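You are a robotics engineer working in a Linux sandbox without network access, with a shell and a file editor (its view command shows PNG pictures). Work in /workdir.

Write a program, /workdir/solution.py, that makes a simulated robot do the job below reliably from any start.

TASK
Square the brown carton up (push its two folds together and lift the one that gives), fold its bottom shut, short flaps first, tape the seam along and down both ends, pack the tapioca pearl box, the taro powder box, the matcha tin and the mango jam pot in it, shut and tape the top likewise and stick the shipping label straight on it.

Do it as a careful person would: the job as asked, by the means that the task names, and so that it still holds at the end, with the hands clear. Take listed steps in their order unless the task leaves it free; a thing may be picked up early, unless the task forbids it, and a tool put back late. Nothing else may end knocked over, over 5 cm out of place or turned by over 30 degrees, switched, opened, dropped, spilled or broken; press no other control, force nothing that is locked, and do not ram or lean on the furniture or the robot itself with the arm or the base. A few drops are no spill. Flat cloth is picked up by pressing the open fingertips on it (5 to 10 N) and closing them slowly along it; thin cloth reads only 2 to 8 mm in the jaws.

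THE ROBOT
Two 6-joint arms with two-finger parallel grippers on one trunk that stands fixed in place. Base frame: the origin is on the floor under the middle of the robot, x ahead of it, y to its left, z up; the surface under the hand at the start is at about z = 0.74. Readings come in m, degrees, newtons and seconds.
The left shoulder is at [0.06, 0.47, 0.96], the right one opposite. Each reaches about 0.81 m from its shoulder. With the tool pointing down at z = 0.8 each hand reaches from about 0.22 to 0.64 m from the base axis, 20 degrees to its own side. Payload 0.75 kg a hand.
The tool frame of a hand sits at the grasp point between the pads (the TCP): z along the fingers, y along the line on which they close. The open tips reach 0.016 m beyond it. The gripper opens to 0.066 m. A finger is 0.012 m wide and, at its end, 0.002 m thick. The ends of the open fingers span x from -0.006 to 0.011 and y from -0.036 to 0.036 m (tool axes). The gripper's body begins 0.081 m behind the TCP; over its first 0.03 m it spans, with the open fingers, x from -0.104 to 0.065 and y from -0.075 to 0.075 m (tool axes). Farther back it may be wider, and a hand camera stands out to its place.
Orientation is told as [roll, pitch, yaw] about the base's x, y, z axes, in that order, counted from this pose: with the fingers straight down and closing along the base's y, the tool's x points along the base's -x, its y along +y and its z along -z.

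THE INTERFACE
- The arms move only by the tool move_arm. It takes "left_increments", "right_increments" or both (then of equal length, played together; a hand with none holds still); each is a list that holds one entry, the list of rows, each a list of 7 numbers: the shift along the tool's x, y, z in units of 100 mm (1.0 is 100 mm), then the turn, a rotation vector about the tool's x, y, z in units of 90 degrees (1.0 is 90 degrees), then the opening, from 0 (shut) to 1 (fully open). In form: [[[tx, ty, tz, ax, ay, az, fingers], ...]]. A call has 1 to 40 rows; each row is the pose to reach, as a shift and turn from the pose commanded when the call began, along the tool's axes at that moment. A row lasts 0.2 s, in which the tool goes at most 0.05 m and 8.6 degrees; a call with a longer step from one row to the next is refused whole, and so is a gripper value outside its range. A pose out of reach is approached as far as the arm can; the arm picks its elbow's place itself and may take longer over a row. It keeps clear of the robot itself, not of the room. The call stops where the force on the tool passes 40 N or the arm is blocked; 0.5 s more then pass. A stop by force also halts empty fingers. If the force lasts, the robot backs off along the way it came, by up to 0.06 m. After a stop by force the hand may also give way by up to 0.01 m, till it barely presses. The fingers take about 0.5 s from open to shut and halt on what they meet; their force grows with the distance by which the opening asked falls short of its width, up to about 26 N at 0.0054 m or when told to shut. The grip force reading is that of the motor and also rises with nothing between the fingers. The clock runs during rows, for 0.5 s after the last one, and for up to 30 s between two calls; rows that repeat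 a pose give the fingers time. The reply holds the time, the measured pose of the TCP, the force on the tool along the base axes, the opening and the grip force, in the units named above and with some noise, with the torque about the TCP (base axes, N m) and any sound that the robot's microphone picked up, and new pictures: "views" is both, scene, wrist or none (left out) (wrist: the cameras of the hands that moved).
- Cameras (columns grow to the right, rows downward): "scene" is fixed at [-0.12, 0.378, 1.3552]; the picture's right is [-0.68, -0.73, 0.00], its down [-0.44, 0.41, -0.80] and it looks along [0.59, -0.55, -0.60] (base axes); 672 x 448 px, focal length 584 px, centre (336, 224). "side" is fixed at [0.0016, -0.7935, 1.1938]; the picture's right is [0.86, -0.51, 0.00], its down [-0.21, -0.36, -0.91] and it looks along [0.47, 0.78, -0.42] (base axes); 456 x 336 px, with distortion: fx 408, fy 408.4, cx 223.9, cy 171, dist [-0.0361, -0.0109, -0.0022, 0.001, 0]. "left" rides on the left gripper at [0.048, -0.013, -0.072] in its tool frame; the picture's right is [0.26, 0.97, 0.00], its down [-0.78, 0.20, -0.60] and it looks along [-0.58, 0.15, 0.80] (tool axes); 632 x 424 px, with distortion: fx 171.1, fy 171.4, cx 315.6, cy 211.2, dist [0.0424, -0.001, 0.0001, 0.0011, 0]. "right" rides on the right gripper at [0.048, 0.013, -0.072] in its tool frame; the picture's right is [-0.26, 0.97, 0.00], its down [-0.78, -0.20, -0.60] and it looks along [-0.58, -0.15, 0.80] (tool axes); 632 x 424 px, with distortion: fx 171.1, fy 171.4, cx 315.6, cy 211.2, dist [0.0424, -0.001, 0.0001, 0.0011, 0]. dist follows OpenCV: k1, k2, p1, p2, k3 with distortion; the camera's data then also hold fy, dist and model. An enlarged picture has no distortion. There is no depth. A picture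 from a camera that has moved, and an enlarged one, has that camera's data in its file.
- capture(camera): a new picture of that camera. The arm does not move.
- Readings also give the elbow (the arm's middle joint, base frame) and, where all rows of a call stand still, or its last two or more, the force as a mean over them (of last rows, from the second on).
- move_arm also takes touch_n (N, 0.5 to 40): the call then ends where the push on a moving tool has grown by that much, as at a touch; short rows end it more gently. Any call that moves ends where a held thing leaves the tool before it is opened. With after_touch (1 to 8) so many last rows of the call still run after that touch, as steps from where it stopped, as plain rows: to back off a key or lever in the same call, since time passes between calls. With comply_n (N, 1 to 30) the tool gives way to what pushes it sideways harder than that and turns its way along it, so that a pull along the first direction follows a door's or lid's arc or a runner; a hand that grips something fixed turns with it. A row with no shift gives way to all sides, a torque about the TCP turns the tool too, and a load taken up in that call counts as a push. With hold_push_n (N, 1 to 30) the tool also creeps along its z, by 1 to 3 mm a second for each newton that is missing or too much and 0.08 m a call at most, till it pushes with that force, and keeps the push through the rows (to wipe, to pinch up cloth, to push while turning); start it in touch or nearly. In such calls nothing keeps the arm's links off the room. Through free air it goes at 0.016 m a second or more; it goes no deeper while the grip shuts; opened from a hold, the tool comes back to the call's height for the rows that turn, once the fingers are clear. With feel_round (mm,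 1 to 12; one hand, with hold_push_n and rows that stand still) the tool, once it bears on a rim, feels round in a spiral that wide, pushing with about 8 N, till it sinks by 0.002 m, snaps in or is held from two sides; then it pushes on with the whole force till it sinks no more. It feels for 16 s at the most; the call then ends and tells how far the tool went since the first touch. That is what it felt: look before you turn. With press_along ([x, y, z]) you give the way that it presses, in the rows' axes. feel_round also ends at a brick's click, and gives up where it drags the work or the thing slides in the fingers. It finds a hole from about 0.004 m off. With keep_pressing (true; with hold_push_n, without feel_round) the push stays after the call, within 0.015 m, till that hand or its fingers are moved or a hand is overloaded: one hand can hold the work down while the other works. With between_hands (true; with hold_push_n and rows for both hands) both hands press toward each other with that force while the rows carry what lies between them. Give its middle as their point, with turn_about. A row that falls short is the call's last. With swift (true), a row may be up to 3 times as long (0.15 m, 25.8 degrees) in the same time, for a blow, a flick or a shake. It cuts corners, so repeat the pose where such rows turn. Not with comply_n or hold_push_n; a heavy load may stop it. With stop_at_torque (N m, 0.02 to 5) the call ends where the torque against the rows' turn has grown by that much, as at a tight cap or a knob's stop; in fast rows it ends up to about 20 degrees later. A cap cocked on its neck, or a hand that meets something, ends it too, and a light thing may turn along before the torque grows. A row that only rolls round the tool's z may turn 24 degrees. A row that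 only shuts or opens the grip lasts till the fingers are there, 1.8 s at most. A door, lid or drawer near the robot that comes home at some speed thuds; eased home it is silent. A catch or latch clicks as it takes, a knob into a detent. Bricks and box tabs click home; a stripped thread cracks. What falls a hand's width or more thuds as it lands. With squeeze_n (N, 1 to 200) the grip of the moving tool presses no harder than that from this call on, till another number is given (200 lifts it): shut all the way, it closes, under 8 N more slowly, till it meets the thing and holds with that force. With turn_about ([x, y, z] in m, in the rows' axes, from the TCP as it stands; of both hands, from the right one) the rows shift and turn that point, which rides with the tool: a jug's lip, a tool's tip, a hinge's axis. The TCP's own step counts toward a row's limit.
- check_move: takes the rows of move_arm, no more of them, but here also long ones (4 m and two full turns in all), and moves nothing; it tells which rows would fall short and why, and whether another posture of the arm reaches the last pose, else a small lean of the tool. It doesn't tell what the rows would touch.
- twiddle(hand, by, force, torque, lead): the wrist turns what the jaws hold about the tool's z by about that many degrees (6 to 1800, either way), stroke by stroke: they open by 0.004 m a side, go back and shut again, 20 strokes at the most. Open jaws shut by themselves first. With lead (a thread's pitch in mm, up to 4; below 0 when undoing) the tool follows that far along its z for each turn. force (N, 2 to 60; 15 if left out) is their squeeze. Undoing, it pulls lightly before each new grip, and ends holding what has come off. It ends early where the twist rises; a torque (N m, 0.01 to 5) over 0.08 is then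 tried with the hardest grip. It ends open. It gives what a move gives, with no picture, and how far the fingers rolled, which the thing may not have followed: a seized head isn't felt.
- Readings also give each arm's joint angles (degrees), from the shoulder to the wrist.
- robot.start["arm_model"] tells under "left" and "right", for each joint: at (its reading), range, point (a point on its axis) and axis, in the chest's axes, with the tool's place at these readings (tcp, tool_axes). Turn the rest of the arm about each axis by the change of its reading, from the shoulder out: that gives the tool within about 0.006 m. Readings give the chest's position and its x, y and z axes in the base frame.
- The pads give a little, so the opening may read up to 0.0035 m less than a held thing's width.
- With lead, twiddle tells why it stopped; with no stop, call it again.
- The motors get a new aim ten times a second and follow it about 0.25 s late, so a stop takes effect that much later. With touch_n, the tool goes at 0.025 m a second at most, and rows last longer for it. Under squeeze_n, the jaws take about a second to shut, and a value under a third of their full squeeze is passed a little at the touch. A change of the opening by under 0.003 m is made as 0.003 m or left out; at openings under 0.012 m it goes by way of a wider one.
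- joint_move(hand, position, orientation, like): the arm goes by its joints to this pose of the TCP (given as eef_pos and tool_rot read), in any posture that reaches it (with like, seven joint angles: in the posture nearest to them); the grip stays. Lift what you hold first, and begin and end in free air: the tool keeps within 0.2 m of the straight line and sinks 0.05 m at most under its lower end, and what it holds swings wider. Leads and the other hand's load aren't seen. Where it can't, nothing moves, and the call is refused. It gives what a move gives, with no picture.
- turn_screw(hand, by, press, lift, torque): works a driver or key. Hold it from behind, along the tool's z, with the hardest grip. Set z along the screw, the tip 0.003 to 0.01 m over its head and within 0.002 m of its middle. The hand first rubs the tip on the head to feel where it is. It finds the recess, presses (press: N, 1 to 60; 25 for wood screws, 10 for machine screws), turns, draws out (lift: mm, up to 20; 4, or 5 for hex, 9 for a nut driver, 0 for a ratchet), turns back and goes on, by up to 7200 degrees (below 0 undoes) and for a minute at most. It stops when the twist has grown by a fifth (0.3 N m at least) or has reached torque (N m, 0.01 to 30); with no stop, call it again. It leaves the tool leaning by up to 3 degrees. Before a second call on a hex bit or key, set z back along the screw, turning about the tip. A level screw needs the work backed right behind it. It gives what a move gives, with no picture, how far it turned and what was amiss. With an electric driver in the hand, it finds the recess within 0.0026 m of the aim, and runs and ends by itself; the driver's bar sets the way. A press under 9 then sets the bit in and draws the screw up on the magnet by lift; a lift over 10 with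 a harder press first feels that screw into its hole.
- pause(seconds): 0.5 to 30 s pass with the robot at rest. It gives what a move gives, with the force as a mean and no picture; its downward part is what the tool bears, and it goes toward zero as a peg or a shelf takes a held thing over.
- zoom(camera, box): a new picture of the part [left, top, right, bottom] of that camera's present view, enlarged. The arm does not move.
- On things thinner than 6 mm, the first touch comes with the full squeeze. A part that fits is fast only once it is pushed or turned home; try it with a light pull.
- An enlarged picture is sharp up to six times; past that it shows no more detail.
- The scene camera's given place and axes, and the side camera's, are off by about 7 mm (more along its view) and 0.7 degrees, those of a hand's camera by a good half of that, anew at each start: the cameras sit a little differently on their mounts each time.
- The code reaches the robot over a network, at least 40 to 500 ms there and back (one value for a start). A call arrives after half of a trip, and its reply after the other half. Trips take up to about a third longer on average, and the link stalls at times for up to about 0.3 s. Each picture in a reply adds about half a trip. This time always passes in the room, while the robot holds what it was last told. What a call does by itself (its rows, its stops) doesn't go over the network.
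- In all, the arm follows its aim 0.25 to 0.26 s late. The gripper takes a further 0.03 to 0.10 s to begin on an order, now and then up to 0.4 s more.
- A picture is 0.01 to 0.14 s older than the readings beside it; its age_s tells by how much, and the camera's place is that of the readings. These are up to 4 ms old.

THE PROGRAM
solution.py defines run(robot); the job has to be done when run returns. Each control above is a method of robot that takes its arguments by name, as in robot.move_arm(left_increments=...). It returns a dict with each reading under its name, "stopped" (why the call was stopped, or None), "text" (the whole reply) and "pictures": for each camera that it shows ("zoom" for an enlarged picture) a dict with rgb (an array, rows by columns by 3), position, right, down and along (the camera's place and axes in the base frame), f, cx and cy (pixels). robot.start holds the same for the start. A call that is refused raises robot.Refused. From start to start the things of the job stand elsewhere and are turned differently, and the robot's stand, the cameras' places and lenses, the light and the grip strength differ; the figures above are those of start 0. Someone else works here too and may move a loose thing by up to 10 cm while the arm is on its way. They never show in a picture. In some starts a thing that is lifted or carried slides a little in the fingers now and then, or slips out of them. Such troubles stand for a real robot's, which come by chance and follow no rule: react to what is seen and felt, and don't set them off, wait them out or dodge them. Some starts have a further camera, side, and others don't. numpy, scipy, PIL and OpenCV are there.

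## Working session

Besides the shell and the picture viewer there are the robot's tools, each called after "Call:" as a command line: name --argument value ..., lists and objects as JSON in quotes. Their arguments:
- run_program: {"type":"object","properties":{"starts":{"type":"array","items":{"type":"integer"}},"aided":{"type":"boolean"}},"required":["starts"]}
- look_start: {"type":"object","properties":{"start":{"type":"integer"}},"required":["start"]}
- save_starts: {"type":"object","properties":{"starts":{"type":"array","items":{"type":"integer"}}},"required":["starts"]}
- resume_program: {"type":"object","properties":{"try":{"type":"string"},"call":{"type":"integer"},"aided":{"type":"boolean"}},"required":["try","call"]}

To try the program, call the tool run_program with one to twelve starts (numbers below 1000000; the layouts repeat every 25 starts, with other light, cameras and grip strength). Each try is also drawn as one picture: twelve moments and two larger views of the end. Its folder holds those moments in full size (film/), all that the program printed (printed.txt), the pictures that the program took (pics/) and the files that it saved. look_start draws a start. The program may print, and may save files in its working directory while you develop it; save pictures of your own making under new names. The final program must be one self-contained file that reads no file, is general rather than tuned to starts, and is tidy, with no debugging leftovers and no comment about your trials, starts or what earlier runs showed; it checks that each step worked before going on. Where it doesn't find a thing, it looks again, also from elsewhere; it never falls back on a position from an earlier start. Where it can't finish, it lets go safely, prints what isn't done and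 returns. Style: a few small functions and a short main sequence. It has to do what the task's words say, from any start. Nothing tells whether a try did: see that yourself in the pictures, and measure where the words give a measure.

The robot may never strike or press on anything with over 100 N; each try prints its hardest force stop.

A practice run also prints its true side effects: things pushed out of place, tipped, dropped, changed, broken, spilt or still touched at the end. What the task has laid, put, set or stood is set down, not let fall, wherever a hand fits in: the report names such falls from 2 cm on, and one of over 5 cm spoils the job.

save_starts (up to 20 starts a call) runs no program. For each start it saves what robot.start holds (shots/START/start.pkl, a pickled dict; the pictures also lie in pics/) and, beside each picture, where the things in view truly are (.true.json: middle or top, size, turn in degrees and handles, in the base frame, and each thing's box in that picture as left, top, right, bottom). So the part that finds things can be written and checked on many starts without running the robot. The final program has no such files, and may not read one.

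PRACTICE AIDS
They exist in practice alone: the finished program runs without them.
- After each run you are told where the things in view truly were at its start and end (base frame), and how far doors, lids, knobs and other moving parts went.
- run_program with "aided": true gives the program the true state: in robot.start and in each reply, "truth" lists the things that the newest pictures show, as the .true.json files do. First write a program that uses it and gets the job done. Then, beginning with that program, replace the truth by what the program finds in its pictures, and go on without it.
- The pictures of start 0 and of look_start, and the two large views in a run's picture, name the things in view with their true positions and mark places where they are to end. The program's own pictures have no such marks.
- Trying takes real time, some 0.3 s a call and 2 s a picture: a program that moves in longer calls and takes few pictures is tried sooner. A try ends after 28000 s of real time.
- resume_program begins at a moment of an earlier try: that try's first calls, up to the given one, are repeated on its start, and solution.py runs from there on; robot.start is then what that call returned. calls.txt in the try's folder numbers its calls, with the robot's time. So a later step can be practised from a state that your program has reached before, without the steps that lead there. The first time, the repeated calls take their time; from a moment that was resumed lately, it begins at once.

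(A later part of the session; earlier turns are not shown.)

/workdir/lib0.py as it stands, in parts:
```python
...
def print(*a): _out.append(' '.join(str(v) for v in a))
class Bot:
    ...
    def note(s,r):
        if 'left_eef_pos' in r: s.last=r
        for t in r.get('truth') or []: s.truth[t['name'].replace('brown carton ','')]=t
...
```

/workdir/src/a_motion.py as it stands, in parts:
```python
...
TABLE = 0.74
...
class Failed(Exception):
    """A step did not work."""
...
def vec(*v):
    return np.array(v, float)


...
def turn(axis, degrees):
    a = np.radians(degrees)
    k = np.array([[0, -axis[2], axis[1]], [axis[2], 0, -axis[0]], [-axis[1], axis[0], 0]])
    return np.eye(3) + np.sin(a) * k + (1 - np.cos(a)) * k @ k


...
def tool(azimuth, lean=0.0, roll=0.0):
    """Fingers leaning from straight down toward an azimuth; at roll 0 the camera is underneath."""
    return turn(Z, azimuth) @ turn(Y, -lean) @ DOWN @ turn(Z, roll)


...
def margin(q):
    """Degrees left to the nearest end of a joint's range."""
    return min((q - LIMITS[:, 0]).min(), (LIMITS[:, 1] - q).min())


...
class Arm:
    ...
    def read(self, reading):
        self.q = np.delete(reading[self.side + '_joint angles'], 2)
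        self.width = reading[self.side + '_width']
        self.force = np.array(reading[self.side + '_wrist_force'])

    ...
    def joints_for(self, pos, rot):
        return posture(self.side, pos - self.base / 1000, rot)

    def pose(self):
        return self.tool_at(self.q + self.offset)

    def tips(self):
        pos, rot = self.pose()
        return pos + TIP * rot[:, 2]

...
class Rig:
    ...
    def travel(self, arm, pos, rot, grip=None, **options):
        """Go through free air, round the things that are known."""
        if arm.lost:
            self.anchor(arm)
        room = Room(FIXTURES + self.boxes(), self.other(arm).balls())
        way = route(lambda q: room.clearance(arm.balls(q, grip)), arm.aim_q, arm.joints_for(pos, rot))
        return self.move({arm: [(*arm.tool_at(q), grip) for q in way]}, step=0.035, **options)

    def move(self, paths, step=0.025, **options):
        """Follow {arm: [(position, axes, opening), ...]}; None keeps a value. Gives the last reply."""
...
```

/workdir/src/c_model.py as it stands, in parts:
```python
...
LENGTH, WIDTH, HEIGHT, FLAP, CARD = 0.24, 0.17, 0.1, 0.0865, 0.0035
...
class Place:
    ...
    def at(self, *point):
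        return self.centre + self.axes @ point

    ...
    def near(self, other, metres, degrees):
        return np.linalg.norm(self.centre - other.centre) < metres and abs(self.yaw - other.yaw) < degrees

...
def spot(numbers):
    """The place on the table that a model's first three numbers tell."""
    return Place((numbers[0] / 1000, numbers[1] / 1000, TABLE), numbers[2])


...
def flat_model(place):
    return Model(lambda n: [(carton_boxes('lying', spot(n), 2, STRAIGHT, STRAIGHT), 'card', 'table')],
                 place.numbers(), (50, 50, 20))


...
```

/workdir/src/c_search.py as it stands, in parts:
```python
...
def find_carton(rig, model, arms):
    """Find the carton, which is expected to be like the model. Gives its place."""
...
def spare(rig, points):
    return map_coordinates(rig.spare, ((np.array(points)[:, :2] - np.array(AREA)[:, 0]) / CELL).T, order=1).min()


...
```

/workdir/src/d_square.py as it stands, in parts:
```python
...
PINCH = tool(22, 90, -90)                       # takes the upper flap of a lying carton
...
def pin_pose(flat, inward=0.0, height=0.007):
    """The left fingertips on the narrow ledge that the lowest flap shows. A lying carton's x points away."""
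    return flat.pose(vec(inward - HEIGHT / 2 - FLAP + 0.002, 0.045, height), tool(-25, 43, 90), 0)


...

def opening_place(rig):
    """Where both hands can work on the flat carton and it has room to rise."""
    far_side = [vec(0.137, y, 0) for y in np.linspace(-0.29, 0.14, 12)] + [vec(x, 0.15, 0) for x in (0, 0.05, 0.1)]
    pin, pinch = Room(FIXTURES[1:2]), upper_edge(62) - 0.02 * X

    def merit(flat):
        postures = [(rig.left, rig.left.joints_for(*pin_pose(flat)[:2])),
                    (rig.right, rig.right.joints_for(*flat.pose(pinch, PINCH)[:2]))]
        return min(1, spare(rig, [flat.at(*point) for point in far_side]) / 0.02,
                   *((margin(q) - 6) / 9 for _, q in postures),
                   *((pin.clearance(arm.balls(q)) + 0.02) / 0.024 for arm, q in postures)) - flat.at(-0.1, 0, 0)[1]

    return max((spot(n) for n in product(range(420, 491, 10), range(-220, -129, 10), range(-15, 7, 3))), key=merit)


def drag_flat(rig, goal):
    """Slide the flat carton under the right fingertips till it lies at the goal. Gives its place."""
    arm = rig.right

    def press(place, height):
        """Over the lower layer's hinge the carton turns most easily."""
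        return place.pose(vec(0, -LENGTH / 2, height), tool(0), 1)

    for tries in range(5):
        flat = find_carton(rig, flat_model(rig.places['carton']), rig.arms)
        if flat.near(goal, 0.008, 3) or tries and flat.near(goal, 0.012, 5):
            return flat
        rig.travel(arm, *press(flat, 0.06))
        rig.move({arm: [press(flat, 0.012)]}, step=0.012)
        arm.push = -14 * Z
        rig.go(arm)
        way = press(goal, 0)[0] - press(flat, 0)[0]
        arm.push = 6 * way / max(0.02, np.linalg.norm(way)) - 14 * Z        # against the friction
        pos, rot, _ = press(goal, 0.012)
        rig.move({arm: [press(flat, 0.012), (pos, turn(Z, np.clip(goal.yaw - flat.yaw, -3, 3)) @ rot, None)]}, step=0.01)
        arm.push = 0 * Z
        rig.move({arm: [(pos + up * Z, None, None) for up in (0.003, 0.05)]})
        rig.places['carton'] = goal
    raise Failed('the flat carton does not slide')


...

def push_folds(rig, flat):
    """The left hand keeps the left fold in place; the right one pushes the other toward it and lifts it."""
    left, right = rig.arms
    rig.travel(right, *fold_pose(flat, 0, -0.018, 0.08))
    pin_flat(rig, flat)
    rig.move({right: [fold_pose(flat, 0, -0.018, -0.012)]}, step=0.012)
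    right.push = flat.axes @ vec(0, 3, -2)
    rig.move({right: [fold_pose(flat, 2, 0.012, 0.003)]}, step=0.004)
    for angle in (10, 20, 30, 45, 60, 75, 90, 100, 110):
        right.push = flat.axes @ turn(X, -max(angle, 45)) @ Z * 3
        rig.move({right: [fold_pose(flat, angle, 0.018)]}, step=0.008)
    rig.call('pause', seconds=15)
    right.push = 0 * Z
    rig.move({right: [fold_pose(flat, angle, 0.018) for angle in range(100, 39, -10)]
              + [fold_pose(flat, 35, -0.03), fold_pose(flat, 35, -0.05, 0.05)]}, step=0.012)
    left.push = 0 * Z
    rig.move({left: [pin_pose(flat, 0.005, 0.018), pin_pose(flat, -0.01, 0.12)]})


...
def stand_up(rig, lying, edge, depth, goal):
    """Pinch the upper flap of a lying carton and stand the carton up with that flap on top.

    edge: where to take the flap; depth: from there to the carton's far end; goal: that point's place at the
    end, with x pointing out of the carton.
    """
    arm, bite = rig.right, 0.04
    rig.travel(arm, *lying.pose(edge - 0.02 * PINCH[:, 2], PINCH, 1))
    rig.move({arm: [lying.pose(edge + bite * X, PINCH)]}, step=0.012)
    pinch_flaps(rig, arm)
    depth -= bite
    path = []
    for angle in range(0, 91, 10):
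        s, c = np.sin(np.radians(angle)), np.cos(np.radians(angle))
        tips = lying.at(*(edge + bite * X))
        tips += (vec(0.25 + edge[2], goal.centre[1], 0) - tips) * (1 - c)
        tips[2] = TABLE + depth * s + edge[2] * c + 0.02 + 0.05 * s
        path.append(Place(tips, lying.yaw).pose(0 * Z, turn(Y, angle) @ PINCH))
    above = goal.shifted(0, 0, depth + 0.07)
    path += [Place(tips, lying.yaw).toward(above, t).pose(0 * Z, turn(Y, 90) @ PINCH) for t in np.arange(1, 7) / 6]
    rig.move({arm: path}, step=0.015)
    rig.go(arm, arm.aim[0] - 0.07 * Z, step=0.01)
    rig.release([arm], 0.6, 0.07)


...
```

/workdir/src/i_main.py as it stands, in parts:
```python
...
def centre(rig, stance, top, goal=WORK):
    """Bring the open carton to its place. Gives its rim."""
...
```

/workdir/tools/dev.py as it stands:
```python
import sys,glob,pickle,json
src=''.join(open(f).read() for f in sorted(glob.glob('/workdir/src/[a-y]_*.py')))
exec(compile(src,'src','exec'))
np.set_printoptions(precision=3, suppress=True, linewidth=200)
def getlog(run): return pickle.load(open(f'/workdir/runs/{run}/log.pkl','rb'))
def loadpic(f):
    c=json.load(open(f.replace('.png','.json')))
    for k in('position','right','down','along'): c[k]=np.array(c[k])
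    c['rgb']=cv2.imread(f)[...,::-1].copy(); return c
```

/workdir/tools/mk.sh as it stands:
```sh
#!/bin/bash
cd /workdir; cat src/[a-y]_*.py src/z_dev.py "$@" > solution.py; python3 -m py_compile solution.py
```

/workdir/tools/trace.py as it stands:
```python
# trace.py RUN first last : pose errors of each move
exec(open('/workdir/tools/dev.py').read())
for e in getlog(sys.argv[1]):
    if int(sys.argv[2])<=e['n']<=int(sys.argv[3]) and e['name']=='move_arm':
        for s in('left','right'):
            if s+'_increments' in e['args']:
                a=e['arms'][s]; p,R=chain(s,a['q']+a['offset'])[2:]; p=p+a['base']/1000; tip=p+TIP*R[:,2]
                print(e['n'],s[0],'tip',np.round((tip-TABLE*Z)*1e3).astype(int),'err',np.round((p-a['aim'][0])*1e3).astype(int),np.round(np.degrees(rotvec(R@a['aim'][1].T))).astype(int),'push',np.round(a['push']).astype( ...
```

```bash
cd /workdir
python3 - <<'E'
import re
p='src/d_square.py'; s=open(p).read()
a=s.index('def opening_place'); b=s.index('def push_folds')
s=s[:a]+'''def opening_place(rig):
    """Where the left hand reaches the flat carton and it has room to rise."""
    far_side = [vec(0.137, y, 0) for y in np.linspace(-0.29, 0.14, 12)] + [vec(x, 0.15, 0) for x in (0, 0.05, 0.1)]

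    def merit(flat):
        return min(1, spare(rig, [flat.at(*point) for point in far_side]) / 0.015, (flat.centre[0] - 0.44) / 0.02,
                   (margin(rig.left.joints_for(*pin_pose(flat)[:2])) - 5) / 9) - flat.at(-0.1, 0, 0)[1]

    return max((spot(n) for n in product(range(450, 481, 5), range(-230, -119, 10), range(-18, 10, 3))), key=merit)


def drag_flat(rig, goal):
    """Slide the flat carton under the right fingertips till it lies at the goal. Gives its place."""
    arm = rig.right

    def press(place, height):
        """Astride the lower layer's hinge, the carton rocks till both fingertips bear on it."""
        return place.pose(vec(-0.03, -LENGTH / 2, height), turn(X, tilt) @ tool(0), 1)

    for tries, tilt in enumerate((1.2, 1.2, 2.5, 0, 1.8, 0.6)):
        flat = find_carton(rig, flat_model(rig.places['carton']), rig.arms)
        if flat.near(goal, 0.006 + 0.002 * tries, 3 + 0.5 * tries):
            return flat
        rig.travel(arm, *press(flat, 0.06))
        rig.move({arm: [press(flat, 0.011)]}, step=0.012)
        bear_down(rig, arm, 14)
        way = press(goal, 0)[0] - press(flat, 0)[0]
        arm.push = 6 * way / max(0.02, np.linalg.norm(way)) - 14 * Z        # against the friction
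        pos, rot, _ = press(goal, 0.011)
        rig.move({arm: [press(flat, 0.011), (pos, turn(Z, np.clip(goal.yaw - flat.yaw, -1, 1)) @ rot, None)]}, step=0.008)
        arm.push = 0 * Z
        rig.move({arm: [(pos + up * Z, None, None) for up in (0.003, 0.05)]})
        rig.places['carton'] = goal
    raise Failed('the flat carton does not slide')


def bear_down(rig, arm, force):
    """Press on what is just below. Gives the height at which the fingertips come to rest."""
    arm.push = -force * Z
    rig.move({arm: [(None, None, None)] * 2})
    return arm.tips()[2] - TABLE


def pin_flat(rig, flat):
    """Feel the height of both layers, then glide on to the ledge and under the flap above it."""
    left = rig.left
    rig.travel(left, *pin_pose(flat, 0.02, 0.07))
    rig.move({left: [pin_pose(flat, 0.02, 0.01)]}, step=0.01)
    table = bear_down(rig, left, 18) - 2 * CARD
    left.push = 0 * Z
    rig.move({left: [pin_pose(flat, 0.02, table + 0.02), pin_pose(flat, -0.008, table + 0.016),
                     pin_pose(flat, -0.006, table + 0.008)]}, step=0.004)
    level = table + left.aim[0][2] - left.pose()[0][2]
    rig.move({left: [pin_pose(flat, 0, level + 0.007), pin_pose(flat, 0.012, level + 0.003)]}, step=0.002)
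    rig.note('NOTE table, sag, ledge', (vec(table, level - table, left.tips()[2] - TABLE - table, bear_down(rig, left, 18) - table) * 1e3).round(1))


'''+s[b:]
s=s.replace("rig.travel(arm, *lying.pose(edge - 0.02 * PINCH[:, 2], PINCH, 1))","rig.travel(arm, *lying.pose(edge - 0.02 * PINCH[:, 2], turn(Y, 12) @ PINCH, 1))")
open(p,'w').write(s)
E
cat exp/x.py; tools/mk.sh exp/x.py
```

```text
def main(rig): steps(rig,0,4)
```

Call:
run_program --starts '[1,5,8,17,20,18]' --aided true

```text
start 1: the program ran to its end; ended at 366 s after 137 calls; force stops 0; side effects: none; picture: runs/088_start1/film.png
truly, at the start (base frame, m): brown carton middle [0.435, -0.125, 0.742], turned -62.0 degrees; tapioca pearl box middle [0.321, 0.245, 0.76], turned -9.0 degrees; brown carton inside top [0.395, -0.146, 0.828], turned -62.0 degrees; taro powder box middle [0.352, 0.101, 0.758], turned 67.0 degrees; matcha tin middle [0.465, 0.144, 0.76], turned 144.0 degrees; mango jam pot middle [0.601, 0.278, 0.76], turned 63.0 degrees; shipping label middle [0.59, 0.153, 0.815], turned -123.0 degrees; label feeder middle [0.611, 0.139, 0.777], turned -123.0 degrees; brown carton left bottom flap middle [0.339, -0.136, 0.749], turned to 0.0 degrees (shut 90.0, open 0.0); brown carton front bottom flap middle [0.352, -0.169, 0.742], turned to 0.0 degrees (shut 90.0, open 0.0); brown carton left wall middle [0.418, -0.094, 0.749], turned to 2.0 degrees (shut 90.0, open 0.0); brown carton left top flap middle [0.498, -0.051, 0.749], turned to 0.0 degrees (shut 90.0, open 0.0); brown carton front top flap middle [0.518, -0.08, 0.742], turned to 0.0 degrees (shut 90.0, open 0.0); brown carton back bottom flap middle [0.432, -0.319, 0.752], turned to 0.0 degrees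 (shut 90.0, open 0.0); brown carton back wall middle [0.515, -0.274, 0.752], turned to 178.0 degrees (shut 90.0, open 0.0); brown carton right bottom flap middle [0.452, -0.348, 0.745], turned to -0.0 degrees (shut 90.0, open 0.0)
truly, at the end (base frame, m): brown carton middle [0.488, -0.166, 0.742], turned -107.0 degrees; tapioca pearl box middle [0.321, 0.245, 0.76], turned -9.0 degrees; brown carton inside top [0.445, -0.153, 0.829], turned -107.0 degrees; taro powder box middle [0.352, 0.101, 0.758], turned 67.0 degrees; matcha tin middle [0.465, 0.144, 0.76], turned 144.0 degrees; mango jam pot middle [0.601, 0.278, 0.76], turned 63.0 degrees; shipping label middle [0.59, 0.153, 0.815], turned -123.0 degrees; brown carton right bottom flap middle [0.341, -0.336, 0.745], turned to -0.1 degrees (shut 90.0, open 0.0); brown carton right wall middle [0.427, -0.362, 0.745], turned to 2.0 degrees (shut 90.0, open 0.0); brown carton back wall middle [0.438, -0.329, 0.752], turned to 178.0 degrees (shut 90.0, open 0.0); brown carton back bottom flap middle [0.348, -0.301, 0.752], turned to 0.2 degrees (shut 90.0, open 0.0); brown carton right top flap middle [0.513, -0.389, 0.745], turned to -0.0 degrees (shut 90.0, open 0.0); brown carton back top flap middle [0.527, -0.356, 0.751], turned to 0.4 degrees (shut 90.0, open 0.0); red tape gun middle [0.462, -0.623, 0.769], turned 1.0 degrees; label feeder middle [0.611, 0.139, 0.777], turned -123.0 degrees; brown carton front bottom flap middle [0.398, -0.139, 0.742], turned to -0.1 degrees (shut 90.0, open 0.0)
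truly, parts that move: brown carton left bottom flap turns from 90 (shut) to 0 (open) degrees: 0 at the start, 0 to 0.6 on the way, 0.5 at the end; brown carton front bottom flap turns from 90 (shut) to 0 (open) degrees: 0 at the start, -0.2 to 0 on the way, -0.1 at the end; brown carton left wall turns from 90 (shut) to 0 (open) degrees: 2 at the start, 2 to 2 on the way, 2 at the end; brown carton left top flap turns from 90 (shut) to 0 (open) degrees: 0 at the start, 0 to 0.3 on the way, 0.3 at the end; brown carton front top flap turns from 90 (shut) to 0 (open) degrees: 0 at the start, 0 to 0.1 on the way, 0.1 at the end; brown carton back bottom flap turns from 90 (shut) to 0 (open) degrees: 0 at the start, 0 to 0.2 on the way, 0.2 at the end; brown carton back wall turns from 90 (shut) to 0 (open) degrees: 178 at the start, 178 to 178 on the way, 178 at the end; brown carton right bottom flap turns from 90 (shut) to 0 (open) degrees: -0 at the start, -0.1 to 0.1 on the way, -0.1 at the end

start 5: the program ran to its end; ended at 187 s after 80 calls; force stops 1, the hardest at 44 N; side effects: parcel right is still touched; parcel left bottom is still touched; picture: runs/088_start5/film.png
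truly, at the start (base frame, m): brown carton middle [0.414, -0.086, 0.742], turned -77.0 degrees; tapioca pearl box middle [0.298, 0.167, 0.76], turned -92.0 degrees; brown carton inside top [0.371, -0.096, 0.828], turned -77.0 degrees; taro powder box middle [0.33, 0.341, 0.758], turned 78.0 degrees; matcha tin middle [0.393, 0.105, 0.76], turned 157.0 degrees; mango jam pot middle [0.487, 0.375, 0.76], turned 149.0 degrees; shipping label middle [0.547, 0.207, 0.815], turned -83.0 degrees; brown carton left bottom flap middle [0.318, -0.072, 0.749], turned to 0.0 degrees (shut 90.0, open 0.0); brown carton front bottom flap middle [0.323, -0.107, 0.742], turned to 0.0 degrees (shut 90.0, open 0.0); brown carton left wall middle [0.406, -0.052, 0.749], turned to 2.0 degrees (shut 90.0, open 0.0); label feeder middle [0.573, 0.21, 0.777], turned -83.0 degrees; brown carton back bottom flap middle [0.361, -0.273, 0.752], turned to 0.0 degrees (shut 90.0, open 0.0); brown carton left top flap middle [0.494, -0.031, 0.749], turned to 0.0 degrees (shut 90.0, open 0.0); brown carton front top flap middle [0.505, -0.065, 0.742], turned to 0.0 degrees (shut 90.0, open 0.0); brown carton back wall middle [0.452, -0.251, 0.752], turned to 178.0 degrees (shut 90.0, open 0.0); brown carton right bottom flap middle [0.372, -0.306, 0.745], turned to -0.0 degrees (shut 90.0, open 0.0)
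truly, at the end (base frame, m): brown carton middle [0.464, -0.161, 0.76], turned -87.0 degrees; tapioca pearl box middle [0.298, 0.167, 0.76], turned -92.0 degrees; brown carton inside top [0.419, -0.151, 0.846], turned -87.0 degrees; taro powder box middle [0.33, 0.341, 0.758], turned 78.0 degrees; matcha tin middle [0.393, 0.105, 0.76], turned 157.0 degrees; mango jam pot middle [0.487, 0.375, 0.76], turned 149.0 degrees; shipping label middle [0.547, 0.207, 0.815], turned -83.0 degrees; brown carton left bottom flap middle [0.372, -0.13, 0.761], turned to 1.0 degrees (shut 90.0, open 0.0); brown carton front bottom flap middle [0.37, -0.166, 0.759], turned to -0.6 degrees (shut 90.0, open 0.0); brown carton right wall middle [0.473, -0.364, 0.793], turned to 2.0 degrees (shut 90.0, open 0.0); brown carton right bottom flap middle [0.384, -0.368, 0.793], turned to 0.1 degrees (shut 90.0, open 0.0); brown carton back wall middle [0.472, -0.328, 0.794], turned to 178.0 degrees (shut 90.0, open 0.0); brown carton right top flap middle [0.563, -0.359, 0.793], turned to -0.0 degrees (shut 90.0, open 0.0); brown carton left wall middle [0.462, -0.126, 0.761], turned to 2.0 degrees (shut 90.0, open 0.0); brown carton back bottom flap middle [0.378, -0.332, 0.794], turned to 0.0 degrees (shut 90.0, open 0.0); brown carton back top flap middle [0.565, -0.323, 0.794], turned to 0.0 degrees (shut 90.0, open 0.0)
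truly, parts that move: brown carton left bottom flap turns from 90 (shut) to 0 (open) degrees: 0 at the start, 0 to 1 on the way, 1 at the end; brown carton front bottom flap turns from 90 (shut) to 0 (open) degrees: 0 at the start, -0.6 to 0.1 on the way, -0.6 at the end; brown carton left wall turns from 90 (shut) to 0 (open) degrees: 2 at the start, 2 to 2 on the way, 2 at the end; brown carton back bottom flap turns from 90 (shut) to 0 (open) degrees: 0 at the start, 0 to 0 on the way, 0 at the end; brown carton left top flap turns from 90 (shut) to 0 (open) degrees: 0 at the start, 0 to 0 on the way, 0 at the end; brown carton front top flap turns from 90 (shut) to 0 (open) degrees: 0 at the start, 0 to 0 on the way, -0 at the end; brown carton back wall turns from 90 (shut) to 0 (open) degrees: 178 at the start, 178 to 178 on the way, 178 at the end; brown carton right bottom flap turns from 90 (shut) to 0 (open) degrees: -0 at the start, -0 to 0.1 on the way, 0.1 at the end

start 8: the program ran to its end; ended at 216 s after 92 calls; force stops 1, the hardest at 40 N; side effects: parcel front bottom is still touched; picture: runs/088_start8/film.png
truly, at the start (base frame, m): brown carton middle [0.518, -0.234, 0.742], turned -94.0 degrees; tapioca pearl box middle [0.445, 0.026, 0.76], turned 144.0 degrees; brown carton inside top [0.474, -0.231, 0.828], turned -94.0 degrees; taro powder box middle [0.309, 0.053, 0.758], turned -179.0 degrees; matcha tin middle [0.618, -0.057, 0.76], turned -35.0 degrees; mango jam pot middle [0.396, 0.203, 0.76], turned -12.0 degrees; shipping label middle [0.601, 0.072, 0.815], turned -69.0 degrees; brown carton left bottom flap middle [0.431, -0.193, 0.749], turned to 0.0 degrees (shut 90.0, open 0.0); brown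 carton front bottom flap middle [0.425, -0.227, 0.742], turned to 0.0 degrees (shut 90.0, open 0.0); label feeder middle [0.625, 0.082, 0.777], turned -69.0 degrees; brown carton back bottom flap middle [0.412, -0.397, 0.752], turned to 0.0 degrees (shut 90.0, open 0.0); brown carton left wall middle [0.521, -0.199, 0.749], turned to 2.0 degrees (shut 90.0, open 0.0); brown carton back wall middle [0.505, -0.404, 0.752], turned to 178.0 degrees (shut 90.0, open 0.0); brown carton left top flap middle [0.611, -0.206, 0.749], turned to 0.0 degrees (shut 90.0, open 0.0); brown carton front top flap middle [0.612, -0.242, 0.742], turned to 0.0 degrees (shut 90.0, open 0.0); brown carton back top flap middle [0.599, -0.411, 0.752], turned to 0.0 degrees (shut 90.0, open 0.0)
truly, at the end (base frame, m): brown carton middle [0.47, -0.219, 0.742], turned -111.0 degrees; tapioca pearl box middle [0.301, 0.185, 0.76], turned -90.0 degrees; brown carton inside top [0.428, -0.203, 0.829], turned -111.0 degrees; taro powder box middle [0.309, 0.053, 0.758], turned -179.0 degrees; matcha tin middle [0.618, -0.057, 0.76], turned -35.0 degrees; mango jam pot middle [0.396, 0.203, 0.76], turned -12.0 degrees; shipping label middle [0.601, 0.072, 0.815], turned -69.0 degrees; brown carton left bottom flap middle [0.399, -0.154, 0.748], turned to 0.4 degrees (shut 90.0, open 0.0); brown carton front bottom flap middle [0.382, -0.185, 0.742], turned to -0.1 degrees (shut 90.0, open 0.0); brown carton right wall middle [0.396, -0.41, 0.745], turned to 2.0 degrees (shut 90.0, open 0.0); brown carton back wall middle [0.408, -0.377, 0.752], turned to 178.0 degrees (shut 90.0, open 0.0); brown carton right bottom flap middle [0.312, -0.377, 0.745], turned to 0.1 degrees (shut 90.0, open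 0.0); brown carton right top flap middle [0.479, -0.443, 0.745], turned to -0.0 degrees (shut 90.0, open 0.0); brown carton back bottom flap middle [0.321, -0.343, 0.752], turned to 0.0 degrees (shut 90.0, open 0.0); brown carton left wall middle [0.483, -0.186, 0.749], turned to 2.0 degrees (shut 90.0, open 0.0); brown carton back top flap middle [0.496, -0.411, 0.752], turned to 0.0 degrees (shut 90.0, open 0.0)
truly, parts that move: brown carton left bottom flap turns from 90 (shut) to 0 (open) degrees: 0 at the start, 0 to 0.5 on the way, 0.4 at the end; brown carton front bottom flap turns from 90 (shut) to 0 (open) degrees: 0 at the start, -0.2 to 0.1 on the way, -0.1 at the end; brown carton back bottom flap turns from 90 (shut) to 0 (open) degrees: 0 at the start, 0 to 0 on the way, 0 at the end; brown carton left wall turns from 90 (shut) to 0 (open) degrees: 2 at the start, 2 to 2 on the way, 2 at the end; brown carton back wall turns from 90 (shut) to 0 (open) degrees: 178 at the start, 178 to 178 on the way, 178 at the end; brown carton left top flap turns from 90 (shut) to 0 (open) degrees: 0 at the start, 0 to 0 on the way, 0 at the end; brown carton front top flap turns from 90 (shut) to 0 (open) degrees: 0 at the start, 0 to 0 on the way, 0 at the end; brown carton back top flap turns from 90 (shut) to 0 (open) degrees: 0 at the start, 0 to 0 on the way, 0 at the end

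start 17: the program ran to its end; ended at 201 s after 77 calls; force stops 1, the hardest at 40 N; side effects: parcel left bottom is still touched; picture: runs/088_start17/film.png
truly, at the start (base frame, m): brown carton middle [0.505, -0.151, 0.742], turned -87.0 degrees; tapioca pearl box middle [0.399, 0.216, 0.76], turned 129.0 degrees; brown carton inside top [0.46, -0.153, 0.828], turned -87.0 degrees; taro powder box middle [0.538, 0.078, 0.758], turned 83.0 degrees; matcha tin middle [0.621, 0.297, 0.76], turned 153.0 degrees; mango jam pot middle [0.359, 0.091, 0.76], turned -119.0 degrees; shipping label middle [0.651, 0.131, 0.815], turned -66.0 degrees; brown carton left bottom flap middle [0.413, -0.121, 0.749], turned to 0.0 degrees (shut 90.0, open 0.0); brown carton front bottom flap middle [0.411, -0.156, 0.742], turned to 0.0 degrees (shut 90.0, open 0.0); brown carton left wall middle [0.503, -0.116, 0.749], turned to 2.0 degrees (shut 90.0, open 0.0); water globe middle [0.41, 0.84, 0.789], turned -90.0 degrees; brown carton back bottom flap middle [0.419, -0.326, 0.752], turned to 0.0 degrees (shut 90.0, open 0.0); brown carton back wall middle [0.513, -0.321, 0.752], turned to 178.0 degrees (shut 90.0, open 0.0); brown carton left top flap middle [0.593, -0.112, 0.749], turned to 0.0 degrees (shut 90.0, open 0.0); brown carton front top flap middle [0.598, -0.147, 0.742], turned to 0.0 degrees (shut 90.0, open 0.0); coffee cylinder middle [0.39, 0.955, 0.787], turned -90.0 degrees
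truly, at the end (base frame, m): brown carton middle [0.46, -0.214, 0.742], turned -111.0 degrees; tapioca pearl box middle [0.399, 0.216, 0.76], turned 129.0 degrees; brown carton inside top [0.419, -0.198, 0.829], turned -111.0 degrees; taro powder box middle [0.538, 0.078, 0.758], turned 83.0 degrees; matcha tin middle [0.621, 0.297, 0.76], turned 153.0 degrees; mango jam pot middle [0.359, 0.091, 0.76], turned -119.0 degrees; shipping label middle [0.651, 0.131, 0.815], turned -66.0 degrees; brown carton left bottom flap middle [0.389, -0.149, 0.748], turned to 0.5 degrees (shut 90.0, open 0.0); brown carton front bottom flap middle [0.373, -0.181, 0.742], turned to -0.1 degrees (shut 90.0, open 0.0); brown carton right wall middle [0.387, -0.406, 0.745], turned to 2.0 degrees (shut 90.0, open 0.0); brown carton back wall middle [0.4, -0.373, 0.752], turned to 178.0 degrees (shut 90.0, open 0.0); brown carton right bottom flap middle [0.303, -0.373, 0.745], turned to 0.1 degrees (shut 90.0, open 0.0); brown carton right top flap middle [0.471, -0.438, 0.745], turned to -0.0 degrees (shut 90.0, open 0.0); brown carton back bottom flap middle [0.312, -0.339, 0.752], turned to 0.0 degrees (shut 90.0, open 0.0); brown carton left wall middle [0.473, -0.181, 0.749], turned to 2.0 degrees (shut 90.0, open 0.0); brown carton back top flap middle [0.487, -0.406, 0.752], turned to 0.0 degrees (shut 90.0, open 0.0)
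truly, parts that move: brown carton left bottom flap turns from 90 (shut) to 0 (open) degrees: 0 at the start, 0 to 0.5 on the way, 0.5 at the end; brown carton front bottom flap turns from 90 (shut) to 0 (open) degrees: 0 at the start, -0.1 to 0 on the way, -0.1 at the end; brown carton left wall turns from 90 (shut) to 0 (open) degrees: 2 at the start, 2 to 2 on the way, 2 at the end; brown carton back bottom flap turns from 90 (shut) to 0 (open) degrees: 0 at the start, 0 to 0 on the way, 0 at the end; brown carton back wall turns from 90 (shut) to 0 (open) degrees: 178 at the start, 178 to 178 on the way, 178 at the end; brown carton left top flap turns from 90 (shut) to 0 (open) degrees: 0 at the start, 0 to 0 on the way, 0 at the end; brown carton front top flap turns from 90 (shut) to 0 (open) degrees: 0 at the start, 0 to 0 on the way, 0 at the end; brown carton back top flap turns from 90 (shut) to 0 (open) degrees: 0 at the start, 0 to 0 on the way, 0 at the end

start 20: the program ran to its end; ended at 363 s after 137 calls; force stops 0; side effects: none; picture: runs/088_start20/film.png
truly, at the start (base frame, m): brown carton middle [0.423, -0.142, 0.742], turned -60.0 degrees; tapioca pearl box middle [0.3, 0.129, 0.76], turned -70.0 degrees; brown carton inside top [0.384, -0.165, 0.828], turned -60.0 degrees; taro powder box middle [0.418, 0.182, 0.758], turned 100.0 degrees; matcha tin middle [0.534, 0.153, 0.76], turned 130.0 degrees; mango jam pot middle [0.514, 0.299, 0.76], turned -112.0 degrees; shipping label middle [0.656, 0.104, 0.815], turned -80.0 degrees; water globe middle [0.36, 0.84, 0.789], turned -90.0 degrees; brown carton left bottom flap middle [0.327, -0.157, 0.749], turned to 0.0 degrees (shut 90.0, open 0.0); brown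 carton front bottom flap middle [0.342, -0.19, 0.742], turned to 0.0 degrees (shut 90.0, open 0.0); brown carton left wall middle [0.405, -0.112, 0.749], turned to 2.0 degrees (shut 90.0, open 0.0); coffee cylinder middle [0.34, 0.955, 0.787], turned -90.0 degrees; globe lid middle [0.49, 0.85, 0.748], turned -90.0 degrees; brown carton left top flap middle [0.483, -0.066, 0.749], turned to 0.0 degrees (shut 90.0, open 0.0); brown carton front top flap middle [0.504, -0.095, 0.742], turned to 0.0 degrees (shut 90.0, open 0.0); steel filter middle [0.445, 0.955, 0.771], turned -90.0 degrees
truly, at the end (base frame, m): brown carton middle [0.548, -0.049, 0.742], turned -115.0 degrees; tapioca pearl box middle [0.3, 0.129, 0.76], turned -70.0 degrees; brown carton inside top [0.508, -0.031, 0.829], turned -115.0 degrees; taro powder box middle [0.418, 0.182, 0.758], turned 100.0 degrees; matcha tin middle [0.534, 0.153, 0.76], turned 130.0 degrees; mango jam pot middle [0.514, 0.299, 0.76], turned -112.0 degrees; shipping label middle [0.656, 0.105, 0.815], turned -80.0 degrees; brown carton right wall middle [0.46, -0.235, 0.745], turned to 2.0 degrees (shut 90.0, open 0.0); red tape gun middle [0.467, -0.621, 0.769], turned 2.0 degrees; brown carton right bottom flap middle [0.379, -0.197, 0.745], turned to -0.4 degrees (shut 90.0, open 0.0); brown carton right top flap middle [0.542, -0.273, 0.745], turned to 0.4 degrees (shut 90.0, open 0.0); brown carton back wall middle [0.475, -0.203, 0.752], turned to 178.0 degrees (shut 90.0, open 0.0); brown carton back bottom flap middle [0.39, -0.163, 0.752], turned to 0.5 degrees (shut 90.0, open 0.0); brown carton back top flap middle [0.56, -0.243, 0.751], turned to -0.1 degrees (shut 90.0, open 0.0); brown carton left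 bottom flap middle [0.481, 0.021, 0.749], turned to 0.6 degrees (shut 90.0, open 0.0); brown carton front bottom flap middle [0.463, -0.009, 0.742], turned to -0.4 degrees (shut 90.0, open 0.0)
truly, parts that move: brown carton left bottom flap turns from 90 (shut) to 0 (open) degrees: 0 at the start, 0 to 0.6 on the way, 0.6 at the end; brown carton front bottom flap turns from 90 (shut) to 0 (open) degrees: 0 at the start, -0.4 to 0.1 on the way, -0.4 at the end; brown carton left wall turns from 90 (shut) to 0 (open) degrees: 2 at the start, 2 to 3.5 on the way, 2 at the end; brown carton left top flap turns from 90 (shut) to 0 (open) degrees: 0 at the start, -1 to 0.8 on the way, -1 at the end; brown carton front top flap turns from 90 (shut) to 0 (open) degrees: 0 at the start, -0.4 to 1.1 on the way, 1.1 at the end; brown carton back bottom flap turns from 90 (shut) to 0 (open) degrees: 0 at the start, 0 to 0.5 on the way, 0.5 at the end; brown carton back wall turns from 90 (shut) to 0 (open) degrees: 178 at the start, 176.5 to 178 on the way, 178 at the end; brown carton back top flap turns from 90 (shut) to 0 (open) degrees: 0 at the start, -0.1 to 0.3 on the way, -0.1 at the end

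start 18: the program ran to its end; ended at 153 s after 58 calls; force stops 0; side effects: parcel matcha is still touched; picture: runs/088_start18/film.png
truly, at the start (base frame, m): brown carton middle [0.483, -0.193, 0.742], turned -65.0 degrees; tapioca pearl box middle [0.314, 0.137, 0.76], turned 133.0 degrees; brown carton inside top [0.442, -0.212, 0.828], turned -65.0 degrees; taro powder box middle [0.342, 0.005, 0.758], turned -86.0 degrees; matcha tin middle [0.445, 0.007, 0.76], turned 104.0 degrees; mango jam pot middle [0.442, 0.173, 0.76], turned -87.0 degrees; shipping label middle [0.602, 0.049, 0.815], turned -74.0 degrees; brown carton left bottom flap middle [0.386, -0.199, 0.749], turned to 0.0 degrees (shut 90.0, open 0.0); brown carton front bottom flap middle [0.397, -0.232, 0.742], turned to 0.0 degrees (shut 90.0, open 0.0); brown carton left wall middle [0.468, -0.161, 0.749], turned to 2.0 degrees (shut 90.0, open 0.0); brown carton back bottom flap middle [0.468, -0.387, 0.752], turned to 0.0 degrees (shut 90.0, open 0.0); label feeder middle [0.627, 0.057, 0.777], turned -74.0 degrees; brown carton left top flap middle [0.55, -0.124, 0.749], turned to 0.0 degrees (shut 90.0, open 0.0); brown carton back wall middle [0.553, -0.348, 0.752], turned to 178.0 degrees (shut 90.0, open 0.0); brown carton front top flap middle [0.568, -0.154, 0.742], turned to 0.0 degrees (shut 90.0, open 0.0); brown carton back top flap middle [0.639, -0.309, 0.752], turned to 0.0 degrees (shut 90.0, open 0.0)
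truly, at the end (base frame, m): brown carton middle [0.483, -0.193, 0.742], turned -65.0 degrees; tapioca pearl box middle [0.314, 0.137, 0.76], turned 133.0 degrees; brown carton inside top [0.442, -0.212, 0.828], turned -65.0 degrees; taro powder box middle [0.342, 0.005, 0.758], turned -86.0 degrees; matcha tin middle [0.479, 0.016, 0.766], turned 101.0 degrees; mango jam pot middle [0.442, 0.173, 0.76], turned -87.0 degrees; shipping label middle [0.602, 0.049, 0.815], turned -74.0 degrees; brown carton left top flap middle [0.55, -0.124, 0.749], turned to 0.0 degrees (shut 90.0, open 0.0); brown carton left wall middle [0.468, -0.161, 0.749], turned to 2.0 degrees (shut 90.0, open 0.0); label feeder middle [0.627, 0.057, 0.777], turned -74.0 degrees; brown carton front top flap middle [0.568, -0.154, 0.742], turned to 0.0 degrees (shut 90.0, open 0.0); brown carton left bottom flap middle [0.386, -0.199, 0.749], turned to 0.0 degrees (shut 90.0, open 0.0); brown carton front bottom flap middle [0.397, -0.232, 0.742], turned to 0.0 degrees (shut 90.0, open 0.0); brown carton back bottom flap middle [0.468, -0.387, 0.752], turned to 0.0 degrees (shut 90.0, open 0.0); brown carton back wall middle [0.553, -0.348, 0.752], turned to 178.0 degrees (shut 90.0, open 0.0); brown carton back top flap middle [0.639, -0.309, 0.752], turned to 0.0 degrees (shut 90.0, open 0.0)
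truly, parts that move: brown carton left bottom flap turns from 90 (shut) to 0 (open) degrees: 0 at the start, 0 to 0 on the way, 0 at the end; brown carton front bottom flap turns from 90 (shut) to 0 (open) degrees: 0 at the start, 0 to 0 on the way, 0 at the end; brown carton left wall turns from 90 (shut) to 0 (open) degrees: 2 at the start, 2 to 2 on the way, 2 at the end; brown carton back bottom flap turns from 90 (shut) to 0 (open) degrees: 0 at the start, 0 to 0 on the way, 0 at the end; brown carton left top flap turns from 90 (shut) to 0 (open) degrees: 0 at the start, 0 to 0 on the way, 0 at the end; brown carton back wall turns from 90 (shut) to 0 (open) degrees: 178 at the start, 178 to 178 on the way, 178 at the end; brown carton front top flap turns from 90 (shut) to 0 (open) degrees: 0 at the start, 0 to 0 on the way, 0 at the end; brown carton back top flap turns from 90 (shut) to 0 (open) degrees: 0 at the start, 0 to 0 on the way, 0 at the end
```

```bash
cd /workdir; for d in $(ls -dt runs/*/ | head -6 | sort); do echo "## $d"; sed -n '/goal/,$p;/FAIL/p' $d/out.txt | grep -v '^==' | uniq | cut -c1-170; done
```

```text
## runs/088_start1/
[54] goal [ 460. -190.  -12.]
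[60] carton 433 -125 28 sh 0.99 e -2 0 0  
[71] carton 460 -194 -13 sh 0.99 e -2 -1 0  
[78] NOTE table, sag, ledge [1.6 1.2 7.7 6.6]
[137] carton 460 -194 -13 55 sh 0.34 e -28 -28 4  TOUR
FAIL Failed('the carton is not to be seen') stand_sleeve:1473 > find_carton:767 > find:1592 > find:741
## runs/088_start17/
[51] goal [ 460. -200.  -18.]
[57] carton 510 -149 3 sh 0.97 e 5 2 0  
[68] carton 459 -201 -18 sh 0.90 e 5 2 1  
[75] NOTE table, sag, ledge [ 2.7 -3.8  7.   5.9]
[77] STOP stopped in row 6 (right hand): the force on the tool passed its limit at 40 N (the readings are from after the stop); the commanded pose is now the me
FAIL Failed('an arm was stopped') open_carton:1468 > push_folds:913 > move:335 > judge:347
## runs/088_start18/
FAIL Failed('the matcha tin is not in the fingers') make_room:1460 > clear_way:1248 > shift:1225 > pick:1202
## runs/088_start20/
[54] goal [ 460. -200.  -15.]
[60] carton 419 -145 30 sh 0.99 e -4 -3 0  
[71] carton 462 -205 -16 sh 0.98 e -4 -4 0  
[78] NOTE table, sag, ledge [ 2.5 -2.2  7.4  6.9]
[137] carton 462 -205 -16 55 sh 0.24 e -86 -156 9  TOUR
FAIL Failed('the carton is not to be seen') stand_sleeve:1473 > find_carton:767 > find:1592 > find:741
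## runs/088_start5/
[51] goal [ 455. -160.    3.]
[57] carton 410 -89 13 sh 0.99 e -4 -3 0  
[68] carton 458 -164 2 sh 0.96 e -4 -4 -1  
[73] TEXT left hand out of reach, approached as far as the arm can: row 14 (row 14: the arm would meet the robot's body; short by 0.005 m and 0.0 degrees)
[75] NOTE table, sag, ledge [ 1.9 -2.9  8.   6.2]
[80] STOP stopped in row 4 (left hand): the force on the tool passed its limit at 44 N (the readings are from after the stop); the commanded pose is now the mea
FAIL Failed('an arm was stopped') open_carton:1468 > push_folds:916 > move:335 > judge:347
## runs/088_start8/
[66] goal [ 460. -210.  -18.]
[72] carton 515 -235 -4 sh 0.96 e -2 -1 0  
[83] carton 461 -211 -19 sh 0.98 e -3 -2 0  
[90] NOTE table, sag, ledge [3.3 0.3 7.4 1.3]
[92] STOP stopped in row 6 (right hand): the force on the tool passed its limit at 40 N (the readings are from after the stop); the commanded pose is now the me
FAIL Failed('an arm was stopped') open_carton:1468 > push_folds:913 > move:335 > judge:347
```

```bash
cd /workdir; sed -n 905,918p solution.py; python3 tools/trace.py 088_start17 70 78;  python3 tools/trace.py 088_start8 85 92; python3 tools/trace.py 088_start1 72 82; cat runs/088_start18/out.txt | tail -8; python3 tools/trace.py 088_start18 50 60
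```

```text
def push_folds(rig, flat):
    """The left hand keeps the left fold in place; the right one pushes the other toward it and lifts it."""
    left, right = rig.arms
    rig.travel(right, *fold_pose(flat, 0, -0.018, 0.08))
    pin_flat(rig, flat)
    rig.move({right: [fold_pose(flat, 0, -0.018, -0.012)]}, step=0.012)
    right.push = flat.axes @ vec(0, 3, -2)
    rig.move({right: [fold_pose(flat, 2, 0.012, 0.003)]}, step=0.004)
    for angle in (10, 20, 30, 45, 60, 75, 90, 100, 110):
        right.push = flat.axes @ turn(X, -max(angle, 45)) @ Z * 3
        rig.move({right: [fold_pose(flat, angle, 0.018)]}, step=0.008)
    rig.call('pause', seconds=15)
    right.push = 0 * Z
70 l tip [ 364 -123   71] err [-1  0  1] [0 0 0] push [0 0 0] F [-2  5  2] w 0.0
71 l tip [ 364 -125   12] err [-1 -2  2] [0 0 0] push [0 0 0] F [-2  5  2] w 0.0
72 l tip [ 365 -124   10] err [ 1 -2  0] [0 0 0] push [  0   0 -18] F [ 2 -1 14] w 0.0
73 l tip [ 339 -117   15] err [-1 -3  4] [0 0 0] push [0 0 0] F [-2  5  2] w 0.0
74 l tip [ 352 -127   10] err [-4 -6  8] [-1  0  0] push [0 0 0] F [-4  8  6] w 0.0
75 l tip [ 353 -127    9] err [-4 -6  7] [-1  0 -1] push [  0   0 -18] F [-1  2 19] w 0.0
76 r tip [ 355 -464   23] err [-1 -1 -1] [0 1 0] push [0 0 0] F [-6  0 10] w 64.8
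77 r tip [ 362 -458   24] err [ -1 -15   0] [ 0  0 -2] push [ 1  3 -2] F [3 2 2] w 64.8
85 l tip [ 367 -132   69] err [-1  0 -1] [0 0 0] push [0 0 0] F [-2  5  2] w 0.0
86 l tip [ 367 -132   11] err [0 0 1] [0 0 0] push [0 0 0] F [-1  4  4] w 0.0
87 l tip [ 367 -133   10] err [ 0 -1  0] [0 0 0] push [  0   0 -18] F [-2  5 20] w 0.0
88 l tip [ 340 -123   11] err [-2  1  0] [0 0 0] push [0 0 0] F [-2  5  3] w 0.0
89 l tip [ 356 -131   11] err [-4 -2  4] [ 0  0 -1] push [0 0 0] F [-3  5  5] w 0.0
90 l tip [ 354 -130    5] err [-5 -1 -2] [ 1  0 -1] push [  0   0 -18] F [-1 -3 17] w 0.0
91 r tip [ 356 -474   24] err [-2 -2  0] [0 1 0] push [0 0 0] F [-9  0 18] w 64.2
92 r tip [ 362 -469   25] err [ -2 -17   1] [ 0  1 -3] push [ 1  3 -2] F [2 1 2] w 65.0
72 r tip [ 380 -464  113] err [-2 -1 -3] [0 0 0] push [0 0 0] F [1 0 2] w 65.5
73 l tip [ 358 -124   70] err [-1  0  0] [0 0 0] push [0 0 0] F [-2  6  2] w 0.0
74 l tip [ 357 -126   11] err [-2 -2  1] [0 0 0] push [0 0 0] F [-2  5  3] w 0.0
75 l tip [ 358 -125    9] err [-1 -1 -1] [0 0 0] push [  0   0 -18] F [-3  8 21] w 0.0
76 l tip [ 331 -119    8] err [-2  0 -1] [0 0 0] push [0 0 0] F [-1  5  2] w 0.0
77 l tip [ 347 -127    9] err [-4 -4  3] [ 0  0 -1] push [0 0 0] F [-4  7  6] w 0.0
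78 l tip [ 347 -127    8] err [-4 -5  2] [ 0  0 -1] push [  0   0 -18] F [-3  7 23] w 0.0
79 r tip [ 380 -465   22] err [-2 -1 -2] [0 1 0] push [0 0 0] F [-5  0  6] w 65.1
80 r tip [ 385 -453   23] err [ -2 -11  -1] [ 0  0 -2] push [ 1  3 -2] F [ -4 -12   9] w 65.9
81 r tip [ 389 -452   39] err [  0 -15  -1] [-1 -1 -1] push [0 2 2] F [  4 -11  -5] w 65.9
82 r tip [ 392 -446   70] err [  2 -16   1] [-1 -1 -1] push [0 2 2] F [  3 -13  -4] w 65.9
[41] mango  443 171 0 sh 0.69 e 1 -2 0  
[41] label 601 46 16 sh 0.78 e 0 -3 0  
[41] tape g 451 -590 14 sh 0.72 e -6 -2 -1  
== 1 make_room at call 41
[44] tape g 451 -592 14 sh 0.74 e -5 -4 -1  
[51] tape g 370 -643 1 sh 0.83 e -5 -5 0  
[55] matcha 445 6 -7 sh 0.98 e 0 -1 -7  
FAIL Failed('the matcha tin is not in the fingers') make_room:1460 > clear_way:1248 > shift:1225 > pick:1202
52 r tip [ 362 -419  304] err [-1 -1  0] [0 0 0] push [0 0 0] F [ 1  0 -2] w 52.8
53 l tip [450   0  88] err [-1  0 -2] [0 0 0] push [0 0 0] F [-3  4  1] w 66.0
56 l tip [452   2  69] err [ 1  2 -1] [0 0 0] push [0 0 0] F [0 0 1] w 66.0
57 l tip [457  -6  45] err [ 6 -6 25] [-2 -2 -1] push [0 0 0] F [-7  7 21] w 66.0
58 l tip [451   1  19] err [ 1  1 -2] [0 0 0] push [0 0 0] F [0 0 2] w 0.0
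```

```bash
cd /workdir; ls runs/088_start17/film runs/088_start18/pics | tail -30; cat tools/film.sh tools/mont.py tools/crop.py
```

```text
006_left.json
006_left.png
010_left.json
010_left.png
014_left.json
014_left.png
018_left.json
018_left.png
023_left.json
023_left.png
027_left.json
027_left.png
032_right.json
032_right.png
036_right.json
036_right.png
040_right.json
040_right.png
044_right.json
044_right.png
048_right.json
048_right.png
052_right.json
052_right.png
058_right.json
058_right.png
066_right.json
066_right.png
071_left.json
071_left.png
#!/bin/bash
cd /workdir; d=$(ls -dt runs/*/ | head -1); echo $d; cut -c1-200 $d/out.txt 2>/dev/null
python3 tools/mont.py tmp/m1.png 4 ${1:-.5} $d/film/*.png
import sys, numpy as np
from PIL import Image, ImageDraw
def mont(files, out, cols=3, scale=1.0, labels=None):
    ims=[Image.open(f).convert('RGB') if isinstance(f,str) else Image.fromarray(f) for f in files]
    w=int(max(i.width for i in ims)*scale); h=int(max(i.height for i in ims)*scale)
    rows=(len(ims)+cols-1)//cols
    M=Image.new('RGB',(w*cols,h*rows))
    for k,i in enumerate(ims):
        i=i.resize((int(i.width*scale),int(i.height*scale)),Image.LANCZOS)
        d=ImageDraw.Draw(i)
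        lab=labels[k] if labels else (files[k][-40:] if isinstance(files[k],str) else str(k))
        d.rectangle([0,0,6*len(lab)+4,12],fill=(0,0,0)); d.text((2,0),lab,fill=(255,255,0))
        M.paste(i,((k%cols)*w,(k//cols)*h))
    M.save(out)
if __name__=='__main__':
    mont(sys.argv[4:],sys.argv[1],int(sys.argv[2]),float(sys.argv[3]))
# crop.py scale cols x y z half files... : crops round a 3D point
exec(open('/workdir/tools/dev.py').read())
sc,cols=float(sys.argv[1]),int(sys.argv[2]); P=vec(*map(float,sys.argv[3:6])); h=int(sys.argv[6]); ims=[]
for f in sys.argv[7:]:
    c=loadpic(f); H,W=c['rgb'].shape[:2]; u,v=np.clip(project(c,P),h,(W-h,H-h)).astype(int)
    im=cv2.resize(c['rgb'][v-h:v+h,u-h:u+h],None,fx=sc,fy=sc,interpolation=cv2.INTER_CUBIC); im=(255*(im/255.)**.7).astype(np.uint8)
    cv2.putText(im,f.split('/')[-1][:-4],(2,12),0,.4,(255,255,0)); ims.append(im)
while len(ims)%cols: ims.append(ims[0]*0)
cv2.imwrite('/workdir/tmp/m1.png',np.vstack([np.hstack(ims[i:i+cols]) for i in range(0,len(ims),cols)])[...,::-1])
```

```bash
cd /workdir; ls runs/088_start17/ runs/088_start17/film; tail -5 runs/088_start18/calls.txt; python3 - <<'E'
exec(open('/workdir/tools/dev.py').read())
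for e in getlog('088_start18'):
    if e['n']>=53:
        T={t['name']:t for t in e['reply'].get('truth') or []}
        print(e['n'],e['name'],T.get('matcha tin',{}).get('centre'),e['reply'].get('clock'))
E
python3 tools/mont.py tmp/m1.png 2 1 $(ls runs/088_start17/film/* | tail -1) $(ls runs/088_start8/film/* | tail -1)  $(ls runs/088_start18/film/* | tail -1) $(ls runs/088_start18/pics/*left.png | tail -1)
```

```text
runs/088_start17/:
calls.txt
film
film.png
log.pkl
marks.pkl
out.txt
pics
printed.txt
solution.py

runs/088_start17/film:
00_0s.png
01_17s.png
02_32s.png
03_48s.png
04_61s.png
05_78s.png
06_93s.png
07_109s.png
08_136s.png
09_157s.png
10_179s.png
11_201s.png
54 148.5 s pause
55 148.7 s capture
56 150.0 s move_arm
57 151.7 s move_arm
58 153.0 s move_arm
53 move_arm [0.445, 0.007, 0.76] 147.3
54 pause [0.445, 0.007, 0.76] 148.5
55 capture [0.445, 0.007, 0.76] None
56 move_arm [0.495, 0.04, 0.761] 150.0
57 move_arm [0.502, 0.031, 0.761] 151.7
58 move_arm [0.479, 0.016, 0.766] 153.0
```

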